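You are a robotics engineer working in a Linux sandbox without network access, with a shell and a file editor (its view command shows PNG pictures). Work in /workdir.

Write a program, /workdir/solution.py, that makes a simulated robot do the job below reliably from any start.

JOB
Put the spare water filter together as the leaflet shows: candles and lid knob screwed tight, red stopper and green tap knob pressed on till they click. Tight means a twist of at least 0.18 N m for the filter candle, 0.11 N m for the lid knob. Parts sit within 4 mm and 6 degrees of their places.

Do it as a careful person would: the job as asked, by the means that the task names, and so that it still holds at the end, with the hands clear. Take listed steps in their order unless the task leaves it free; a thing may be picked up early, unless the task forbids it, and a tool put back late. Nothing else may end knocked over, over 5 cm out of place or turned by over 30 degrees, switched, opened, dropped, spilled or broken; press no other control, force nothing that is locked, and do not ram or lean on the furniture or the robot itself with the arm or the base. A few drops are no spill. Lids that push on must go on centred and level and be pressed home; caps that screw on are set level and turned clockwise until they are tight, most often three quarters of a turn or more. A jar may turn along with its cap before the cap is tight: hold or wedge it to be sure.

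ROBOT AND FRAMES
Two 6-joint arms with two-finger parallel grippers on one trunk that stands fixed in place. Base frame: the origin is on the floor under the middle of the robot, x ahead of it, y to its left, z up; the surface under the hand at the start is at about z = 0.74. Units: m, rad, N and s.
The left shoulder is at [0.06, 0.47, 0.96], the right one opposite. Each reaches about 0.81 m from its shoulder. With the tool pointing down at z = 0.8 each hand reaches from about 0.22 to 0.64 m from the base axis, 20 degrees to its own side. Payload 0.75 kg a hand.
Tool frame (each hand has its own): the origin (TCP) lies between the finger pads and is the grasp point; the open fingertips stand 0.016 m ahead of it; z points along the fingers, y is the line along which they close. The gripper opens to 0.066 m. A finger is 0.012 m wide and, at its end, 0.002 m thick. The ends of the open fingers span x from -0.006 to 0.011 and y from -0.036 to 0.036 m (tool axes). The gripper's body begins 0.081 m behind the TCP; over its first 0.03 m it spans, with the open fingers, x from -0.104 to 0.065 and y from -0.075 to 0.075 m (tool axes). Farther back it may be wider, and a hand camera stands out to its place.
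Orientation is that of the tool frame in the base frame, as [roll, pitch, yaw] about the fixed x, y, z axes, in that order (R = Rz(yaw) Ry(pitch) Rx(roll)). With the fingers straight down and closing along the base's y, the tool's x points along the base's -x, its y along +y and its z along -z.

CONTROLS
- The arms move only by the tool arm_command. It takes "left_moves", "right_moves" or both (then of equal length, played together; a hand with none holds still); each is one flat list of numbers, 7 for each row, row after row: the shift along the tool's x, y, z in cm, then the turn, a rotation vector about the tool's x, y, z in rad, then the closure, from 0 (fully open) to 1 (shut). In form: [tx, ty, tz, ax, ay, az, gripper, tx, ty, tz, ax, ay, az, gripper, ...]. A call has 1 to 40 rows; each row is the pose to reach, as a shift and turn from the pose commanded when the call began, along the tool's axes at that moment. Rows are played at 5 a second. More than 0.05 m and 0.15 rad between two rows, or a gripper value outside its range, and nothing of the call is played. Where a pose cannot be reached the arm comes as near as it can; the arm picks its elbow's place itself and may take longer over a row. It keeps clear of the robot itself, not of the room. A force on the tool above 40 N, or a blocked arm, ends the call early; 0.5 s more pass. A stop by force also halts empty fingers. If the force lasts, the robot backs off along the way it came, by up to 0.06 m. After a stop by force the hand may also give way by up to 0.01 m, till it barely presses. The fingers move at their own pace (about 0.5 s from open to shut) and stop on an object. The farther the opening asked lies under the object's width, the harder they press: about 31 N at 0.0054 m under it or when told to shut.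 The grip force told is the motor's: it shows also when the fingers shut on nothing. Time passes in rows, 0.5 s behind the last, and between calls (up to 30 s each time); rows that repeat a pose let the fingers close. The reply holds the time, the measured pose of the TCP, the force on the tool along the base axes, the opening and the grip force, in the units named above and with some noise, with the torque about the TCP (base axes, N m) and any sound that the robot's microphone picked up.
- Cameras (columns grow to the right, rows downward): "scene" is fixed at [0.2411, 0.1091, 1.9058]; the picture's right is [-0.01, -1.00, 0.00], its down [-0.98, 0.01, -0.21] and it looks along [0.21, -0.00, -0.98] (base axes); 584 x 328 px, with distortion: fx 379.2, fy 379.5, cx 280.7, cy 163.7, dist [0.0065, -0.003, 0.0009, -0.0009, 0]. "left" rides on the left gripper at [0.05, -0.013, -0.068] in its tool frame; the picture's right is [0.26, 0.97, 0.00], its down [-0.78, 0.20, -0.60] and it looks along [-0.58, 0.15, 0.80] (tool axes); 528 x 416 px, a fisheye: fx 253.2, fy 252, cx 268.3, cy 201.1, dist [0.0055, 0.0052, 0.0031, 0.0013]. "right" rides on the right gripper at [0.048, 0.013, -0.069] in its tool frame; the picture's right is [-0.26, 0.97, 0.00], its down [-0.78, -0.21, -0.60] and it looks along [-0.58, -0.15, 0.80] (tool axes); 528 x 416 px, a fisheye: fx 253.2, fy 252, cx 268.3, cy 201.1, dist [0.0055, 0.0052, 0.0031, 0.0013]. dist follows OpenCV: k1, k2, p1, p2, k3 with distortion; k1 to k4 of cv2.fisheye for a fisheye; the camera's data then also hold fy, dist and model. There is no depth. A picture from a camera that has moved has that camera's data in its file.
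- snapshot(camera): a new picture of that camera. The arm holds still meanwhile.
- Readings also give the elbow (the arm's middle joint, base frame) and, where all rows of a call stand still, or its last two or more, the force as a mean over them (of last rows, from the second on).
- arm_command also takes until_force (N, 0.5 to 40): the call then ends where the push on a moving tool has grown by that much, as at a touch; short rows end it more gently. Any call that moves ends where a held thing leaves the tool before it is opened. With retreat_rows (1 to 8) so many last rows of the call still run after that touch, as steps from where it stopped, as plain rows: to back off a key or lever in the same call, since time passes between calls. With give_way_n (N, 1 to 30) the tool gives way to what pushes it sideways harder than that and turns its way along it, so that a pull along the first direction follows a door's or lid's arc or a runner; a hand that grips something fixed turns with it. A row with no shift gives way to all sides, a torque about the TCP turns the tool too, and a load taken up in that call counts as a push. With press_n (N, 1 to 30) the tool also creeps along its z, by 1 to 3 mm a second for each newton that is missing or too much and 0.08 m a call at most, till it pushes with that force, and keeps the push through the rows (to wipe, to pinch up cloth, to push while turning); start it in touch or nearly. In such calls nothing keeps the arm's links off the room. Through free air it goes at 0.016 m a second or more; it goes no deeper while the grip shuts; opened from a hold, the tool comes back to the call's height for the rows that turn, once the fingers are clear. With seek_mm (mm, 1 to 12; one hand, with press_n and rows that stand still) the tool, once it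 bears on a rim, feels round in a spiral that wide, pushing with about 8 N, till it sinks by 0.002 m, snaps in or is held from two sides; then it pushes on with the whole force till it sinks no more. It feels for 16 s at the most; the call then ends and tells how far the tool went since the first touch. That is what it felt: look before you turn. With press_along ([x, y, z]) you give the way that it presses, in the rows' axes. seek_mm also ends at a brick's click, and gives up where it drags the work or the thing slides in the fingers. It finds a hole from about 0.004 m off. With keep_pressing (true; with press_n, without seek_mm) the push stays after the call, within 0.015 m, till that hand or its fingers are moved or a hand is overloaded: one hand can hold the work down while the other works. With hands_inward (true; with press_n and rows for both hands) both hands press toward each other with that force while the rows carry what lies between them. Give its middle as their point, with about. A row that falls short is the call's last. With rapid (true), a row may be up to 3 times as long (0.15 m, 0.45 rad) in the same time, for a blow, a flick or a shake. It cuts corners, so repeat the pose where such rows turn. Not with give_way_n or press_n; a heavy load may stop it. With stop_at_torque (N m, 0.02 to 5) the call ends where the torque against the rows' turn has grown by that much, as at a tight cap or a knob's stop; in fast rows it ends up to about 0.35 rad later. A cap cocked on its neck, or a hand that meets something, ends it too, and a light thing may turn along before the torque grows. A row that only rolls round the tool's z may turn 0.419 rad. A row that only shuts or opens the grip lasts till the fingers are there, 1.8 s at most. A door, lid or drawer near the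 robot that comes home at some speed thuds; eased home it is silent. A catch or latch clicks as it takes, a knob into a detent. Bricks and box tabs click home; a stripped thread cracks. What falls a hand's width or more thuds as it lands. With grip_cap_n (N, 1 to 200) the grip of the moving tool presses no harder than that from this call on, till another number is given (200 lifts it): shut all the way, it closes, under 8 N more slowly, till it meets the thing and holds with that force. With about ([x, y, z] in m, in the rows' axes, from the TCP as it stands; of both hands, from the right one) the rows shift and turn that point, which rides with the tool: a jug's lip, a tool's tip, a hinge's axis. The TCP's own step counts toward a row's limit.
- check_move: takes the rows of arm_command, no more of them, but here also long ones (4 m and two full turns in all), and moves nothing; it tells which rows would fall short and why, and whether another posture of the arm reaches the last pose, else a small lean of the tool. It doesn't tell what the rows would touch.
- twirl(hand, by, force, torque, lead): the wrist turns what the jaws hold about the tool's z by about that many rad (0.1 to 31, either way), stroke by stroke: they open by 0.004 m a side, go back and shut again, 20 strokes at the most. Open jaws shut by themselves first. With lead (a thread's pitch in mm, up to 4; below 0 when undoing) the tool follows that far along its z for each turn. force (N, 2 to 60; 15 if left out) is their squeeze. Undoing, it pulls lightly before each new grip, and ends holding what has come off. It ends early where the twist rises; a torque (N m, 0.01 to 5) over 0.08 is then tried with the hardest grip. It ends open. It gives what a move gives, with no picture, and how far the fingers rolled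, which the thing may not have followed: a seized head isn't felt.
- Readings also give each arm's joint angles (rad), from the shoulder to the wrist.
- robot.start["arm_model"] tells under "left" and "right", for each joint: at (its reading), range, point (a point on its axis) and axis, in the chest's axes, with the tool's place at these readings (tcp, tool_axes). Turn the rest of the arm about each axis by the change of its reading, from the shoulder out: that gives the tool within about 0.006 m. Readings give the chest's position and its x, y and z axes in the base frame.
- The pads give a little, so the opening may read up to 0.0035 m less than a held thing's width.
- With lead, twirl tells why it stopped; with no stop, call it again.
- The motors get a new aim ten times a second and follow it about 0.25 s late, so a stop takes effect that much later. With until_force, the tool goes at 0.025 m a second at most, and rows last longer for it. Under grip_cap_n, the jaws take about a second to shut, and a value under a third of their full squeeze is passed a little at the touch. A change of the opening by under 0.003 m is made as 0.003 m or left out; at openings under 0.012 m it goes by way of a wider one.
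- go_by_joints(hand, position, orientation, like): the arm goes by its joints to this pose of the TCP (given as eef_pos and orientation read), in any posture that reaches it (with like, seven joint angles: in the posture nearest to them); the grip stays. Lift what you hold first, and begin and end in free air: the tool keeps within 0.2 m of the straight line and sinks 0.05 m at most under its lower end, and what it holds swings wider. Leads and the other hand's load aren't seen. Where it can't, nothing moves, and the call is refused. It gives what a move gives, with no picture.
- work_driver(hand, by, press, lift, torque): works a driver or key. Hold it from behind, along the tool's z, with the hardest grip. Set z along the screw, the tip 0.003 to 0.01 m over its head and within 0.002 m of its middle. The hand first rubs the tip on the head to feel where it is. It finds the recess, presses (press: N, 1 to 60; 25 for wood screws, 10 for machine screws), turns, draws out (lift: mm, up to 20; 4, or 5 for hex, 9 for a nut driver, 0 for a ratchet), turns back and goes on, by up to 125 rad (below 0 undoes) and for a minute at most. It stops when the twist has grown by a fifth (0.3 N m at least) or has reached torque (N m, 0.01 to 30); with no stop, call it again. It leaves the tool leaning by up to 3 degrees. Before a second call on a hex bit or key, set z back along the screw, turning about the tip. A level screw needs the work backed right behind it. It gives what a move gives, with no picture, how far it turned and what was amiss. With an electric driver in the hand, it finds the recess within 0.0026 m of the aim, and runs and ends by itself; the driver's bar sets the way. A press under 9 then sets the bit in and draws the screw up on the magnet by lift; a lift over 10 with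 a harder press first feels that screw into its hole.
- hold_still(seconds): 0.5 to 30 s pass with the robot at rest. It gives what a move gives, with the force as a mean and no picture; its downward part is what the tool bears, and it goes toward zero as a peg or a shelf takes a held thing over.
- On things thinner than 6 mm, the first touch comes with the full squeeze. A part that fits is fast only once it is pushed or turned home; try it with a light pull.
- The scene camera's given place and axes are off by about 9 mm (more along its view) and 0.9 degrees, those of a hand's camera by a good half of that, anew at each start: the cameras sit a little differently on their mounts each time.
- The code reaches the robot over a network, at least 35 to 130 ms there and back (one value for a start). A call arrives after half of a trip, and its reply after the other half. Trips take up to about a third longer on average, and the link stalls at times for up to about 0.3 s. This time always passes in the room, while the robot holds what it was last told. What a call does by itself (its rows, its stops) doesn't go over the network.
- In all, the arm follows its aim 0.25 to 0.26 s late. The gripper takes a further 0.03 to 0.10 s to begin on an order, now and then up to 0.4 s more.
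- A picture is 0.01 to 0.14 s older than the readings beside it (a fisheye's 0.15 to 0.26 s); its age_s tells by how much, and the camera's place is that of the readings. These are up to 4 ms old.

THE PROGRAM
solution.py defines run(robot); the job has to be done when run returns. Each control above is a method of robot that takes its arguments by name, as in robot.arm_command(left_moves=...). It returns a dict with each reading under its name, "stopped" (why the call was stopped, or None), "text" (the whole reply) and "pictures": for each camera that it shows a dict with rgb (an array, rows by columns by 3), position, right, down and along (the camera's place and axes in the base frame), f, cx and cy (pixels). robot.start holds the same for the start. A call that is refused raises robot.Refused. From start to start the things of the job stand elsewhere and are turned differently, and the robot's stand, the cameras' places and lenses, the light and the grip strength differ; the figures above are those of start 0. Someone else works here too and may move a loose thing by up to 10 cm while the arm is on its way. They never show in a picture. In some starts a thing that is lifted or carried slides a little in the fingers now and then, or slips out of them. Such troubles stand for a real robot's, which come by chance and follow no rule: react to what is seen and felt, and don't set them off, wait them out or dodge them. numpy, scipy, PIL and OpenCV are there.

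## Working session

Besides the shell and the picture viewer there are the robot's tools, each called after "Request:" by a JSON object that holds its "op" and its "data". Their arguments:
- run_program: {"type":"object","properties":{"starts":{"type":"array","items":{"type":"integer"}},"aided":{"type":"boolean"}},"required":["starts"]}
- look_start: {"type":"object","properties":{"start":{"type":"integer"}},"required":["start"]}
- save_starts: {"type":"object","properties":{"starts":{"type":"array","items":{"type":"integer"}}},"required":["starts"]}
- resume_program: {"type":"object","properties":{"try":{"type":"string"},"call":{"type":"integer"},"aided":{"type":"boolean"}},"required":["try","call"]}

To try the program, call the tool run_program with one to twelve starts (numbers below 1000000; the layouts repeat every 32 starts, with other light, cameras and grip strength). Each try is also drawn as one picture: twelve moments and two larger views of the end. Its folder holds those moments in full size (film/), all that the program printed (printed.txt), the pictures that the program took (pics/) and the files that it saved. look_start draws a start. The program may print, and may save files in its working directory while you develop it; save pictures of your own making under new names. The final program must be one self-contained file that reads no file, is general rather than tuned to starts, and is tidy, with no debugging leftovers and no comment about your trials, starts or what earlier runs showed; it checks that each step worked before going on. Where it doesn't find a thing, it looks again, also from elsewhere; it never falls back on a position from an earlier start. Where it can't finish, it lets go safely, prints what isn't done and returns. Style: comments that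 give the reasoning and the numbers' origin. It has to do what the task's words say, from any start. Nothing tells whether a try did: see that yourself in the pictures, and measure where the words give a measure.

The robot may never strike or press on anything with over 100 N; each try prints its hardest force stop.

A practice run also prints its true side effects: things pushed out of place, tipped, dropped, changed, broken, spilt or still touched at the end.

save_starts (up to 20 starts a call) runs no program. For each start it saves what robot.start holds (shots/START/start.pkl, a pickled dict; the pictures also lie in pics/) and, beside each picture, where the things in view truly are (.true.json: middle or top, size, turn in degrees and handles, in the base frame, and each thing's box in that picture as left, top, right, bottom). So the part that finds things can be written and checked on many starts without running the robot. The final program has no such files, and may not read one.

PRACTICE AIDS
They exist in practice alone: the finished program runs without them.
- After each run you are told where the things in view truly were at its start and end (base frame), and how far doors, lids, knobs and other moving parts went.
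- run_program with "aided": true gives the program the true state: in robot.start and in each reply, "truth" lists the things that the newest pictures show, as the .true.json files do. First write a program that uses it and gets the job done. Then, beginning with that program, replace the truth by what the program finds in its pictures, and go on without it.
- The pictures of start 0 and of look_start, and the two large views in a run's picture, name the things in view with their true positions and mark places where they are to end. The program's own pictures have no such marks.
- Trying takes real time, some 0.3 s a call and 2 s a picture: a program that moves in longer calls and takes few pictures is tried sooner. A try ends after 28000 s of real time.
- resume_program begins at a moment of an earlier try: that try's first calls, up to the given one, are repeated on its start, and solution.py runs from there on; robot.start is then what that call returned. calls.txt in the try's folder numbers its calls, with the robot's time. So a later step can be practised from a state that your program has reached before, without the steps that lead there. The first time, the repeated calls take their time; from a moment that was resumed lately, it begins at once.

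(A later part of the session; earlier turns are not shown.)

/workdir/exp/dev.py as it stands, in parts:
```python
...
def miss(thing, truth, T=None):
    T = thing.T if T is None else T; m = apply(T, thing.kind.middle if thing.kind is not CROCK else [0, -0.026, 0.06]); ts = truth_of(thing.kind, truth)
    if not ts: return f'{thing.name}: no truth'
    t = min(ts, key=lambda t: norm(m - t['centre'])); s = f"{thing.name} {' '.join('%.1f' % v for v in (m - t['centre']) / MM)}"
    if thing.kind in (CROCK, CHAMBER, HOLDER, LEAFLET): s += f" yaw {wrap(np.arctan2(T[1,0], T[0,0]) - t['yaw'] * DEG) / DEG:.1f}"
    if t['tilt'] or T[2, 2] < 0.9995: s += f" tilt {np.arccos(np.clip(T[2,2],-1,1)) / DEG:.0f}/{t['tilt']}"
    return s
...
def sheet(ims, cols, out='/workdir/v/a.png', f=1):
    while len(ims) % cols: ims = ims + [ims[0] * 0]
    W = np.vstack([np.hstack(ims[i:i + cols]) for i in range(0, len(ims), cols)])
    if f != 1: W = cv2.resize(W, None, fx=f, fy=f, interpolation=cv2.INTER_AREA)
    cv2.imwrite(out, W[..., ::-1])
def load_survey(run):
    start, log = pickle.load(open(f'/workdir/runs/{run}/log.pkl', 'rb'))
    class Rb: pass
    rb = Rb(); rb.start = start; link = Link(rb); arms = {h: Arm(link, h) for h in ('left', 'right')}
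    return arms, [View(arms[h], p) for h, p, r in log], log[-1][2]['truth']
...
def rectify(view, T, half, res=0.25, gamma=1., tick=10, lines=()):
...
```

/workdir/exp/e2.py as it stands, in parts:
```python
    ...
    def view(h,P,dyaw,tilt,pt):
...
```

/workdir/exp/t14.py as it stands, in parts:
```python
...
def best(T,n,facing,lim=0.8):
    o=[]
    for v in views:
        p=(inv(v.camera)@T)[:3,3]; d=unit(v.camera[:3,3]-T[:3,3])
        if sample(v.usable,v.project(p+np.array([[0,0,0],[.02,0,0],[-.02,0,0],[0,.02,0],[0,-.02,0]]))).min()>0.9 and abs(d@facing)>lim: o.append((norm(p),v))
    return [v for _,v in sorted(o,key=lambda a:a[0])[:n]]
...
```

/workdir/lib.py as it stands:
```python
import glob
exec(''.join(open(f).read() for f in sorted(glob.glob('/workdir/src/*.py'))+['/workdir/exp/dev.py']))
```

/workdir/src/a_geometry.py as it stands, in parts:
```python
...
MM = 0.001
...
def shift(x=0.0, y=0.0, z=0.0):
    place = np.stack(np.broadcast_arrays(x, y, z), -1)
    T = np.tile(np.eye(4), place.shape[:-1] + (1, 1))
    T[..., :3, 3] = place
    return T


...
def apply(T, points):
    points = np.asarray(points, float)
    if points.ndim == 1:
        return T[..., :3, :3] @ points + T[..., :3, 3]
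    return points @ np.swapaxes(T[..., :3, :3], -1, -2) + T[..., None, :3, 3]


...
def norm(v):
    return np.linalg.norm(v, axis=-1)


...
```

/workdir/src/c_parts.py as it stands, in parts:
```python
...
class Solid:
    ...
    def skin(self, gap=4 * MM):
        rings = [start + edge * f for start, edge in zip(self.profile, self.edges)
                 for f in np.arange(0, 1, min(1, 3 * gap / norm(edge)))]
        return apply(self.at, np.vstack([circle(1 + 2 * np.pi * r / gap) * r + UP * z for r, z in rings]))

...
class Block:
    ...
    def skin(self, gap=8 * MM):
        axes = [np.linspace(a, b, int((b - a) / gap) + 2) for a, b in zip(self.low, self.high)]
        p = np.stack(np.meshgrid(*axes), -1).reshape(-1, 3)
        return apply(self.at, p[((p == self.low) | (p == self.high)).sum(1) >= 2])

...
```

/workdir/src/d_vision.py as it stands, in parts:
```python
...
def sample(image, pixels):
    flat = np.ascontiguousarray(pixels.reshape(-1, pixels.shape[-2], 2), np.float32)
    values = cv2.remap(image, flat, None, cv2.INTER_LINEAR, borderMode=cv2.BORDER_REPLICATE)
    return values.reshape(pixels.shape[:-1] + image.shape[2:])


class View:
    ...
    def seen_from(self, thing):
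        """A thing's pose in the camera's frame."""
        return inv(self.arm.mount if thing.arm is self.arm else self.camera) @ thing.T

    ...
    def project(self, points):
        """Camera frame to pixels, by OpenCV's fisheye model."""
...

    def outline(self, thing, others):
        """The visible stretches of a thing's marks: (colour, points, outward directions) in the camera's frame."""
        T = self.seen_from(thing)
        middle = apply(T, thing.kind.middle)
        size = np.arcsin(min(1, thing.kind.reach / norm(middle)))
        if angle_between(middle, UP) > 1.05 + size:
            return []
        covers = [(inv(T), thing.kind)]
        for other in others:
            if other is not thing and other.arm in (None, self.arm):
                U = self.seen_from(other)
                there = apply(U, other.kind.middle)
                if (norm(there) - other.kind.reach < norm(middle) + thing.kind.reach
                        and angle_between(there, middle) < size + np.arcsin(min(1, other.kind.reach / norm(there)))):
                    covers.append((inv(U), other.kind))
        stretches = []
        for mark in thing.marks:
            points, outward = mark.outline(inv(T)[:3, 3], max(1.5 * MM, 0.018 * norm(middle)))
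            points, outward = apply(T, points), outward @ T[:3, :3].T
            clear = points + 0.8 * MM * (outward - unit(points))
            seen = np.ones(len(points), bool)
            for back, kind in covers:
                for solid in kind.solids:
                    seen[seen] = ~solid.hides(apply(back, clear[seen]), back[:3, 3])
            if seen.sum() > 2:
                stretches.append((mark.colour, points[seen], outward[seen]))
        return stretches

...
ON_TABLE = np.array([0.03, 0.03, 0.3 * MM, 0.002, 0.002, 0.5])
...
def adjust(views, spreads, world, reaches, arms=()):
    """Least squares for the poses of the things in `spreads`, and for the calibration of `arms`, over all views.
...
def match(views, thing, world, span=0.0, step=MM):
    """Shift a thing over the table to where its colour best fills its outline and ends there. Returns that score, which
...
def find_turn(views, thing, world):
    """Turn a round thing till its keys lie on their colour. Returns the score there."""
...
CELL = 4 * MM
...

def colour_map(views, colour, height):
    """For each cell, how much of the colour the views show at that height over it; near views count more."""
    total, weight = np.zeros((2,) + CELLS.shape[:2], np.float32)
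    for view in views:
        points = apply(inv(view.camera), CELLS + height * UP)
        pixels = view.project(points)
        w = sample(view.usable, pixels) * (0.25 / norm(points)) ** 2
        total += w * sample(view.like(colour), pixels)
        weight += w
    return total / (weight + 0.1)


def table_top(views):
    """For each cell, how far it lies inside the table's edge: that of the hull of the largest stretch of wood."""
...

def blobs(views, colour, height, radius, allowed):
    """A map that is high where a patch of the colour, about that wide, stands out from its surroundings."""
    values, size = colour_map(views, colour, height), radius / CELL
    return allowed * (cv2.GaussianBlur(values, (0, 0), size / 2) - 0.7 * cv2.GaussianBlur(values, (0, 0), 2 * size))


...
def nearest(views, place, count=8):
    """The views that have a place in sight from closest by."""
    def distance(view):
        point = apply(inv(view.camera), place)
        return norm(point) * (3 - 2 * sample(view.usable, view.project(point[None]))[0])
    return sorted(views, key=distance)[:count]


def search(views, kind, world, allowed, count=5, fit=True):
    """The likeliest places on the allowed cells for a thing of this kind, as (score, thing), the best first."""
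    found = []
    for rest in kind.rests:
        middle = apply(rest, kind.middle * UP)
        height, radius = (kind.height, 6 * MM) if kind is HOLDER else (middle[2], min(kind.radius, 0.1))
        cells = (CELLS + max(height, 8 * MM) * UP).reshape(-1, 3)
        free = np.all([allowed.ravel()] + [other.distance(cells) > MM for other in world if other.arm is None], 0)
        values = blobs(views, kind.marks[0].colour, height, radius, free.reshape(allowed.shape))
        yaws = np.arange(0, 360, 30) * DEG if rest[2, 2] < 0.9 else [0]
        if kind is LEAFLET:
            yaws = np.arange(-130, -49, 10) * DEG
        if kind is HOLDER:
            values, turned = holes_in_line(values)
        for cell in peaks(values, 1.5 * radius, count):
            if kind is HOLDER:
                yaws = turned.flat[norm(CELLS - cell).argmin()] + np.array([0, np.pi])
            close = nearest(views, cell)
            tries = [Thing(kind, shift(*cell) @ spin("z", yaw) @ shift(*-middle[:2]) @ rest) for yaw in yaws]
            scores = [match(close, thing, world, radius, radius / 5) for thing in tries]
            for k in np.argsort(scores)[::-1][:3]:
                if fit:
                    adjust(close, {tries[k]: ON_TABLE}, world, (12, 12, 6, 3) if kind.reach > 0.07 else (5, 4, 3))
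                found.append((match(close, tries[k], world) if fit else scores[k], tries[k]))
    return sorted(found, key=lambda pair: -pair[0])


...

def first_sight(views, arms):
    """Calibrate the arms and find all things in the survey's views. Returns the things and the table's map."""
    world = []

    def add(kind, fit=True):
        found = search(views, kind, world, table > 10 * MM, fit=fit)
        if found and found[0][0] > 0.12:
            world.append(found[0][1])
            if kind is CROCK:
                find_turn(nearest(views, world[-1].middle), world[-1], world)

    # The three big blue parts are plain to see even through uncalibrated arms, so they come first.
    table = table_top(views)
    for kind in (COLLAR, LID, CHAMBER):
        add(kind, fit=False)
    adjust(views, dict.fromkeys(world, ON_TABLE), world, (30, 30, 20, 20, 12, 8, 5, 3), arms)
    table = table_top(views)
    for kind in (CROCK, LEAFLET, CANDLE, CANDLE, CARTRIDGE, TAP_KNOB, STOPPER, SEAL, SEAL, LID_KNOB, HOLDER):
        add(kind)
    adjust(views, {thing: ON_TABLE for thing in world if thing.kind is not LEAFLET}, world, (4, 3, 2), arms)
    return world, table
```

View /workdir/runs/008_start8/film.png

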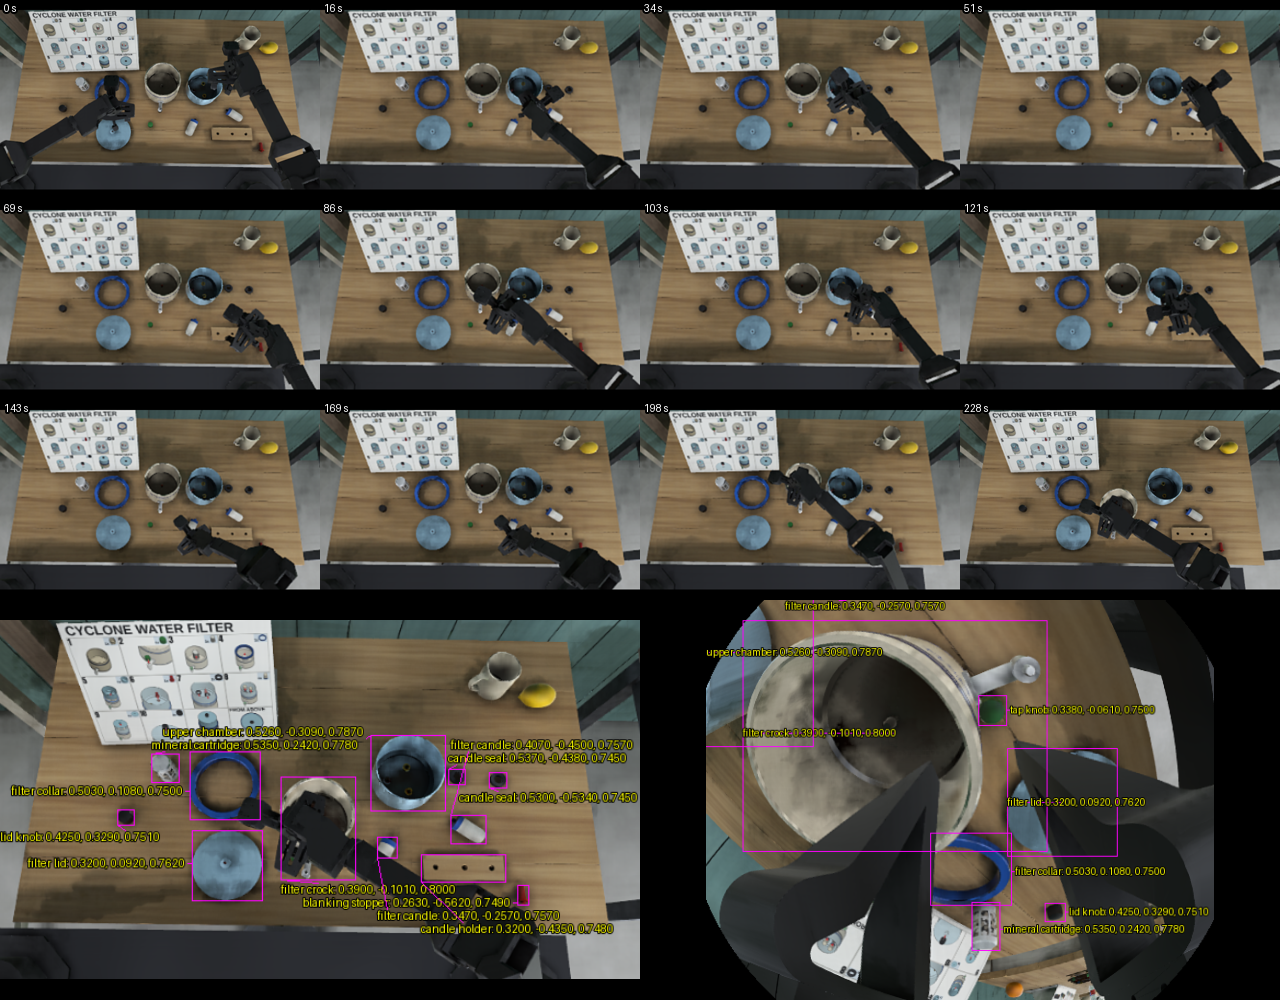

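```bash
cd /workdir && cat > exp/t16.py <<'E'
exec(open('lib.py').read())
def load_sight(s):
    arms,views,truth=load_survey(f'010_start{s}'); cal,things,table=pickle.load(open(f'exp/sight{s}.pkl','rb'))
    for h,a in arms.items(): a.offsets,a.base,a.mount=cal[h]
    return arms,views,truth
arms,views,truth=load_sight(0)
ims=[]
for z in (0.70,0.74,0.78,0.83):
    row=[]
    for k in (8,17,4,7):
        im=rectify(views[k],shift(0.2,0,z),(150,200),1.5,0.6,50); row.append(im)
    ims+=row
sheet(ims,8)
E
python3 exp/t16.py
```

```text
(no output)
```

View /workdir/v/a.png

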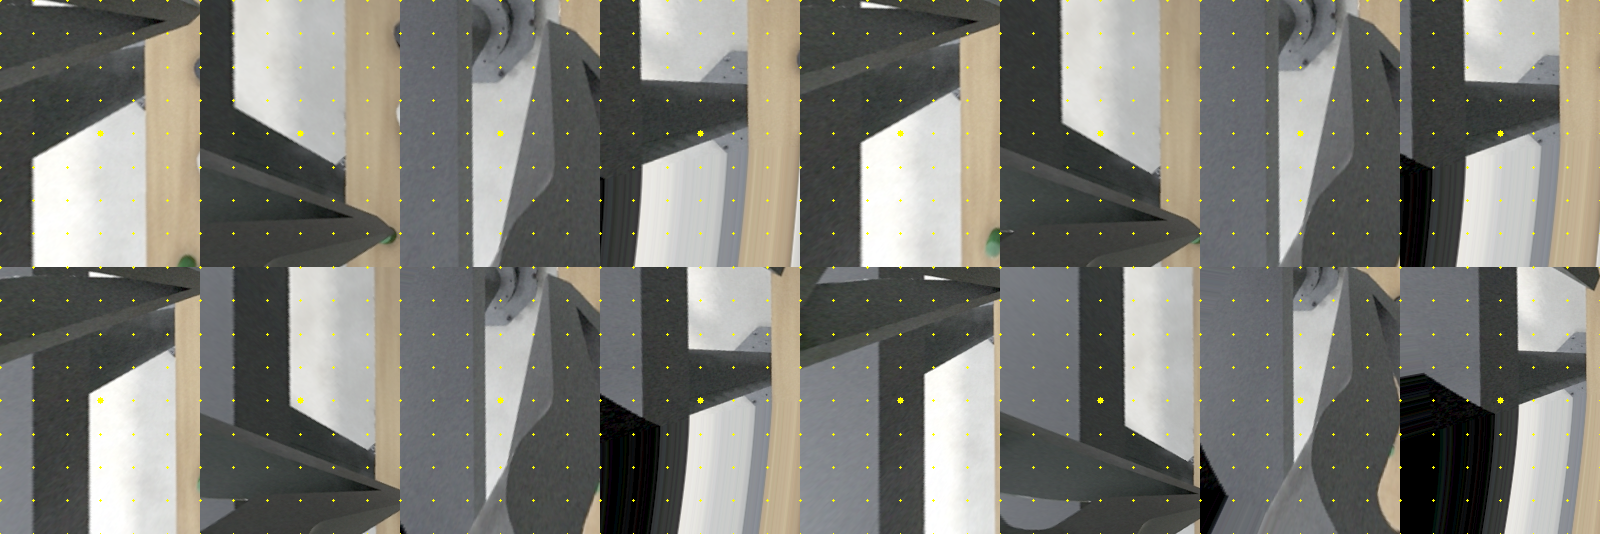

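```bash
cd /workdir && python3 - <<'E'
s=open('src/d_vision.py').read()
i=s.index('def first_sight')
s=s[:i]+'''def share_out(views, kinds, world, allowed, fit=True):
    """Find one thing for each entry of `kinds` and add it to the world. Where kinds look alike, a place goes to the
    one that fits it best. Returns the kinds that were not found."""
    wanted = list(kinds)
    found = [pair for kind in dict.fromkeys(kinds) for pair in search(views, kind, world, allowed, fit=fit)]
    for score, thing in sorted(found, key=lambda pair: -pair[0]):
        if thing.kind in wanted and score > 0.15 and not any(overlap(thing, other) for other in world):
            wanted.remove(thing.kind)
            world.append(thing)
    return wanted


def overlap(thing, other):
    """Whether two things that were seen apart can only be one and the same."""
    if other.arm or max(thing.kind.reach, other.kind.reach) > 0.07:
        return False
    return norm((thing.middle - other.middle)[:2]) < 0.5 * (thing.kind.radius + other.kind.radius)


def first_sight(views, arms):
    """Calibrate the arms and find all things in the survey's views. Returns the things, the kinds that are missing,
    and the table's map."""
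    world, missing = [], []
    # The three big blue parts are plain to see even through uncalibrated arms, so they come first.
    table = table_top(views)
    for kind in (COLLAR, LID, CHAMBER):
        missing += share_out(views, [kind], world, table > 10 * MM, fit=False)
    adjust(views, dict.fromkeys(world, ON_TABLE), world, (30, 30, 20, 20, 12, 8, 5, 3), arms)
    table = table_top(views)
    missing += share_out(views, [CROCK, LEAFLET], world, table > 10 * MM)
    for crock in [thing for thing in world if thing.kind is CROCK]:
        find_turn(nearest(views, crock.middle), crock, world)
    for kinds in ([CANDLE, CANDLE, CARTRIDGE, TAP_KNOB, STOPPER], [SEAL, SEAL, LID_KNOB], [HOLDER]):
        missing += share_out(views, kinds, world, table > 10 * MM)
    adjust(views, {thing: ON_TABLE for thing in world if thing.kind is not LEAFLET}, world, (4, 3, 2), arms)
    return world, missing, table
'''
open('src/d_vision.py','w').write(s)
E
cat > exp/t12.py <<'E'
exec(open('lib.py').read()); import time,sys
for s in sys.argv[1:]:
    arms,views,truth=load_survey(f'010_start{s}'); t0=time.time()
    world,missing,table=first_sight(views,list(arms.values())); k=np.argwhere(table>0)
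    print(s,round(time.time()-t0),'s',[m.name for m in missing],' | '.join(f'{miss(t,truth)} ({match(nearest(views,t.middle),t,world):.2f})' for t in world))
    pickle.dump(({h:(a.offsets,a.base,a.mount) for h,a in arms.items()},[(t.name,t.T) for t in world],table),open(f'exp/sight{s}.pkl','wb'))
E
(python3 exp/t12.py 0 3 7 8 6 > v/o1.txt &  python3 exp/t12.py 10 13 17 24 29 > v/o2.txt; wait); cat v/o1.txt v/o2.txt
```

```text
0 16 s [] collar -1.2 5.8 -0.0 (0.82) | lid -1.8 5.0 -0.3 (0.73) | upper chamber 2.4 4.9 0.6 yaw 61.1 (0.80) | crock 0.4 5.1 -0.3 yaw 1.1 (0.60) | leaflet: no truth (0.66) | tap knob 1.1 2.2 -0.9 (0.82) | stopper 1.6 3.6 0.4 tilt 97/97 (0.80) | cartridge -2.5 5.0 0.2 (0.72) | candle -0.2 4.1 0.1 tilt 92/91 (0.63) | candle 2.7 1.1 0.5 tilt 92/92 (0.52) | lid knob -1.9 6.4 -0.5 (0.71) | seal -0.5 4.4 -0.3 (0.51) | seal 2.0 3.4 -0.1 (0.45) | holder 1.3 3.0 -0.1 yaw 0.3 (0.87)
3 17 s [] collar -1.0 2.0 0.0 (0.81) | lid -0.8 1.5 -0.3 (0.72) | upper chamber 2.1 1.8 0.6 yaw 90.6 (0.79) | leaflet 0.9 -0.1 -1.4 yaw 1.2 (0.65) | crock 0.8 1.5 0.0 yaw -0.4 (0.61) | cartridge -1.3 2.4 0.2 (0.81) | tap knob 1.5 1.5 -0.8 (0.74) | stopper 2.7 1.8 0.3 tilt 97/97 (0.60) | candle 2.0 0.8 0.3 tilt 92/91 (0.59) | candle 1.3 1.6 0.4 tilt 92/92 (0.52) | lid knob -1.4 3.7 -0.7 (0.69) | seal 4.5 1.0 0.1 (0.38) | seal 2.8 3.0 0.1 (0.33) | holder 2.7 0.4 0.1 yaw 0.5 (0.62)
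7 15 s [] collar 2.0 0.9 -0.0 (0.82) | lid 1.6 0.8 -0.3 (0.75) | upper chamber 3.0 0.1 0.5 yaw 36.2 (0.74) | leaflet: no truth (0.68) | crock 2.3 0.3 -0.0 yaw 0.4 (0.64) | cartridge 1.6 0.8 0.3 (0.84) | tap knob 2.5 -0.2 -0.9 (0.79) | stopper 4.9 0.2 -6.0 tilt 97/90 (0.64) | candle 3.0 -0.6 0.1 tilt 92/91 (0.60) | candle 3.1 -2.0 0.1 tilt 92/92 (0.56) | lid knob 1.8 1.4 -0.6 (0.56) | seal 3.0 -0.5 -0.1 (0.47) | seal 160.4 396.8 -0.2 (0.32) | holder 2.3 -0.6 -0.3 yaw 0.1 (0.68)
8 15 s [] collar -2.5 -0.5 0.1 (0.80) | lid -3.3 0.6 -0.1 (0.74) | upper chamber -3.6 -1.0 0.4 yaw -3.5 (0.81) | leaflet -1.3 -0.5 -1.4 yaw -0.1 (0.61) | crock -3.3 -0.3 -0.3 yaw -0.4 (0.57) | tap knob -3.8 0.4 -0.8 (0.75) | cartridge -2.5 0.0 0.1 (0.67) | candle -4.6 0.0 0.5 tilt 91/91 (0.60) | stopper -4.7 -0.6 0.3 tilt 97/97 (0.54) | candle -4.9 -1.8 0.4 tilt 92/92 (0.46) | lid knob -1.7 0.1 -0.9 (0.65) | seal -3.7 -1.7 0.0 (0.47) | seal -4.2 -1.4 0.0 (0.46) | holder -4.8 -0.9 0.2 yaw -0.2 (0.72)
10 16 s [] collar -3.7 5.1 -0.1 (0.83) | lid -3.9 4.1 -0.2 (0.73) | upper chamber 0.2 4.7 0.6 yaw -9.0 (0.73) | leaflet: no truth (0.74) | crock -1.5 4.3 -0.2 yaw -0.2 (0.62) | tap knob 1.8 2.0 -0.8 (0.78) | cartridge -4.7 4.2 0.1 (0.68) | stopper 0.4 2.1 0.2 tilt 97/97 (0.66) | candle 0.0 2.6 0.1 tilt 92/91 (0.62) | candle 0.6 3.5 0.1 tilt 92/91 (0.60) | lid knob -4.5 4.7 -0.7 (0.64) | seal 0.0 3.7 -0.2 (0.52) | seal 3.1 3.5 0.0 (0.49) | holder 0.3 1.5 -0.1 yaw 0.3 (0.84)
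13 17 s ['seal'] collar 1.2 -4.6 0.2 (0.82) | lid 1.0 -3.0 -0.4 (0.75) | upper chamber -1.8 -5.9 0.7 yaw -5.2 (0.80) | crock -1.0 -4.4 -0.0 yaw -0.5 (0.62) | leaflet: no truth (0.63) | cartridge 2.0 -3.2 0.1 (0.83) | stopper -2.5 -4.4 -0.0 tilt 97/97 (0.72) | candle -2.0 -4.3 0.1 tilt 91/91 (0.67) | tap knob -3.3 -4.4 -0.8 (0.67) | candle -3.1 -5.2 0.5 tilt 92/91 (0.63) | lid knob 2.5 -3.8 -0.6 (0.60) | seal -1.9 -5.5 -0.1 (0.45) | holder -2.7 -4.4 -0.2 yaw -0.3 (0.73)
17 16 s [] collar 9.8 -5.6 0.0 (0.82) | lid 9.2 -3.4 -0.2 (0.72) | upper chamber 5.0 -6.2 0.5 yaw 5.1 (0.78) | crock 7.4 -6.3 -0.2 yaw -0.6 (0.65) | leaflet: no truth (0.64) | stopper 1.7 -6.7 0.4 tilt 97/97 (0.68) | cartridge 9.7 -2.2 0.2 (0.66) | tap knob 5.1 -7.6 -0.9 (0.66) | candle 3.2 -6.5 0.5 tilt 92/91 (0.59) | candle 2.4 -7.1 0.2 tilt 92/92 (0.55) | lid knob: no truth (0.61) | seal 5.5 -7.9 -0.0 (0.43) | seal 2.6 -5.5 0.1 (0.38) | holder 3.4 -5.3 -0.0 yaw -0.5 (0.85)
24 15 s [] collar -2.0 -1.9 -0.1 (0.80) | lid -1.4 -1.3 -0.4 (0.73) | upper chamber -2.8 -3.5 0.7 yaw 166.7 (0.78) | leaflet: no truth (0.65) | crock -2.8 -1.7 -0.1 yaw 0.2 (0.60) | tap knob -3.2 -2.8 -0.8 (0.82) | cartridge -0.8 -1.6 0.3 (0.74) | candle -1.5 -3.1 0.1 tilt 92/91 (0.65) | candle -3.1 -3.5 0.4 tilt 92/91 (0.61) | stopper -3.4 -3.4 0.3 tilt 97/97 (0.58) | lid knob -1.4 -1.9 -0.6 (0.67) | seal -3.5 -2.0 -0.2 (0.49) | seal -3.5 -3.5 0.1 (0.42) | holder -3.9 -2.7 -0.2 yaw -0.2 (0.82)Traceback (most recent call last):
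  File "/workdir/exp/t12.py", line 3, in <module>
    arms,views,truth=load_survey(f'010_start{s}'); t0=time.time()
                     ~~~~~~~~~~~^^^^^^^^^^^^^^^^^
  File "<string>", line 983, in load_survey
FileNotFoundError: [Errno 2] No such file or directory: '/workdir/runs/010_start6/log.pkl'
Traceback (most recent call last):
  File "/workdir/exp/t12.py", line 3, in <module>
    arms,views,truth=load_survey(f'010_start{s}'); t0=time.time()
                     ~~~~~~~~~~~^^^^^^^^^^^^^^^^^
  File "<string>", line 983, in load_survey
FileNotFoundError: [Errno 2] No such file or directory: '/workdir/runs/010_start29/log.pkl'
```

```bash
cd /workdir && python3 - <<'E'
s=open('src/d_vision.py').read()
s=s.replace('''    def outline(self, thing, others):
        """The visible''','''    def open_ground(self, world):
        """`usable` without what the tall things cover."""
        mask = self.usable.copy()
        for thing in world:
            if thing.kind in (CROCK, CHAMBER) and thing.arm is None:
                points = apply(self.seen_from(thing), thing.kind.solids[0].skin(15 * MM))
                if points[:, 2].min() > 0:
                    cv2.fillConvexPoly(mask, cv2.convexHull(self.project(points).astype(np.int32)), 0)
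        return mask

    def outline(self, thing, others):
        """The visible''')
s=s.replace('''def colour_map(views, colour, height):''','''def colour_map(views, colour, height, world=()):''')
s=s.replace("w = sample(view.usable, pixels) * (0.25","w = sample(view.open_ground(world), pixels) * (0.25")
s=s.replace('''def blobs(views, colour, height, radius, allowed):
    """A map that is high where a patch of the colour, about that wide, stands out from its surroundings."""
    values, size = colour_map(views, colour, height), radius / CELL
    return allowed * (cv2.GaussianBlur(values, (0, 0), size / 2) - 0.7 * cv2.GaussianBlur(values, (0, 0), 2 * size))
''','''def blobs(values, radius):
    """A map that is high where a patch about that wide stands out from its surroundings."""
    size = radius / CELL
    return cv2.GaussianBlur(values, (0, 0), size / 2) - 0.7 * cv2.GaussianBlur(values, (0, 0), 2 * size)
''')
s=s.replace('''        values = blobs(views, kind.marks[0].colour, height, radius, free.reshape(allowed.shape))''','''        values = blobs(colour_map(views, kind.marks[0].colour, height, world), radius) * free.reshape(allowed.shape)''')
s=s.replace('''    """Whether two things that were seen apart can only be one and the same."""
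    if other.arm or max(thing.kind.reach, other.kind.reach) > 0.07:
        return False
    return norm((thing.middle - other.middle)[:2]) < 0.5 * (thing.kind.radius + other.kind.radius)''','''    """Whether two things that look alike are so close that they can only be one and the same."""
    alike = any({thing.kind, other.kind} <= group for group in ({SEAL, LID_KNOB}, {CANDLE, CARTRIDGE}))
    return alike and other.arm is None and norm(thing.middle - other.middle) < thing.kind.radius + 5 * MM''')
open('src/d_vision.py','w').write(s)
E
(python3 exp/t12.py 0 3 7 8 > v/o1.txt &  python3 exp/t12.py 10 13 17 24 > v/o2.txt; wait); cat v/o1.txt v/o2.txt | awk -F'|' '{print substr($1,1,20),$6,$7,$8,$9,$10,$11,$12,$13}' | sed 's/tilt [0-9/]*//g'
```

```text
0 17 s [] collar -1.  tap knob 1.1 2.2 -0.9 (0.82)   stopper 1.6 3.6 0.4  (0.80)   cartridge -2.5 5.0 0.2 (0.72)   candle -0.2 4.1 0.1  (0.63)   candle 2.7 1.1 0.5  (0.52)   lid knob -1.9 6.4 -0.5 (0.71)   seal -0.5 4.4 -0.3 (0.51)   seal 2.0 3.4 -0.1 (0.45) 
3 16 s [] collar -1.  cartridge -1.3 2.4 0.2 (0.81)   tap knob 1.6 1.5 -0.8 (0.74)   stopper 2.7 1.8 0.3  (0.60)   candle 2.1 0.9 0.3  (0.59)   candle 1.3 1.6 0.4  (0.52)   lid knob -1.4 3.7 -0.7 (0.69)   seal 4.5 1.0 0.1 (0.38)   seal 2.8 3.0 0.1 (0.33) 
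7 18 s [] collar 1.9  cartridge 1.5 0.7 0.3 (0.84)   tap knob 2.4 -0.2 -0.9 (0.79)   stopper 4.6 0.2 -6.1  (0.63)   candle 2.9 -0.6 0.1  (0.60)   candle 3.1 -2.0 0.2  (0.56)   lid knob 1.7 1.4 -0.6 (0.56)   seal 3.0 -0.5 -0.1 (0.47)   seal 3.2 -0.2 0.1 (0.45) 
8 17 s [] collar -2.  tap knob -3.8 0.4 -0.8 (0.75)   cartridge -2.6 0.0 0.1 (0.67)   candle -4.6 0.0 0.5  (0.60)   stopper -4.7 -0.6 0.3  (0.54)   candle -4.9 -1.8 0.4  (0.46)   lid knob -1.7 0.1 -0.9 (0.65)   seal -3.7 -1.7 0.0 (0.47)   seal -4.2 -1.4 0.0 (0.46) 
10 17 s [] collar -3  tap knob 1.8 2.0 -0.8 (0.78)   cartridge -4.7 4.2 0.1 (0.68)   stopper 0.4 2.1 0.2  (0.66)   candle 0.0 2.6 0.1  (0.62)   candle 0.6 3.5 0.1  (0.60)   lid knob -4.5 4.7 -0.7 (0.64)   seal 0.0 3.7 -0.2 (0.52)   seal 3.1 3.5 0.0 (0.49) 
13 17 s [] collar 1.  cartridge 2.0 -3.1 0.1 (0.83)   stopper -2.5 -4.3 -0.0  (0.72)   candle -2.0 -4.2 0.1  (0.67)   tap knob -3.3 -4.3 -0.8 (0.67)   candle -3.1 -5.2 0.5  (0.63)   lid knob 2.4 -3.7 -0.6 (0.60)   seal -1.9 -5.5 -0.2 (0.45)   seal -1.5 -6.6 0.0 (0.31) 
17 17 s [] collar 9.  stopper 1.7 -6.7 0.4  (0.68)   tap knob 5.1 -7.6 -0.9 (0.66)   cartridge 9.8 -2.2 0.2 (0.66)   candle 3.2 -6.5 0.5  (0.59)   candle 2.4 -7.1 0.2  (0.55)   lid knob: no truth (0.61)   seal 5.4 -7.9 -0.0 (0.43)   seal 2.6 -5.5 0.1 (0.38) 
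24 16 s [] collar -2  tap knob -3.2 -2.8 -0.8 (0.82)   cartridge -0.8 -1.6 0.3 (0.74)   candle -1.4 -3.1 0.0  (0.65)   candle -3.1 -3.5 0.4  (0.61)   stopper -3.4 -3.4 0.3  (0.58)   lid knob -1.4 -1.9 -0.6 (0.67)   seal -3.5 -2.0 -0.2 (0.49)   seal -3.5 -3.5 0.1 (0.42) 
```

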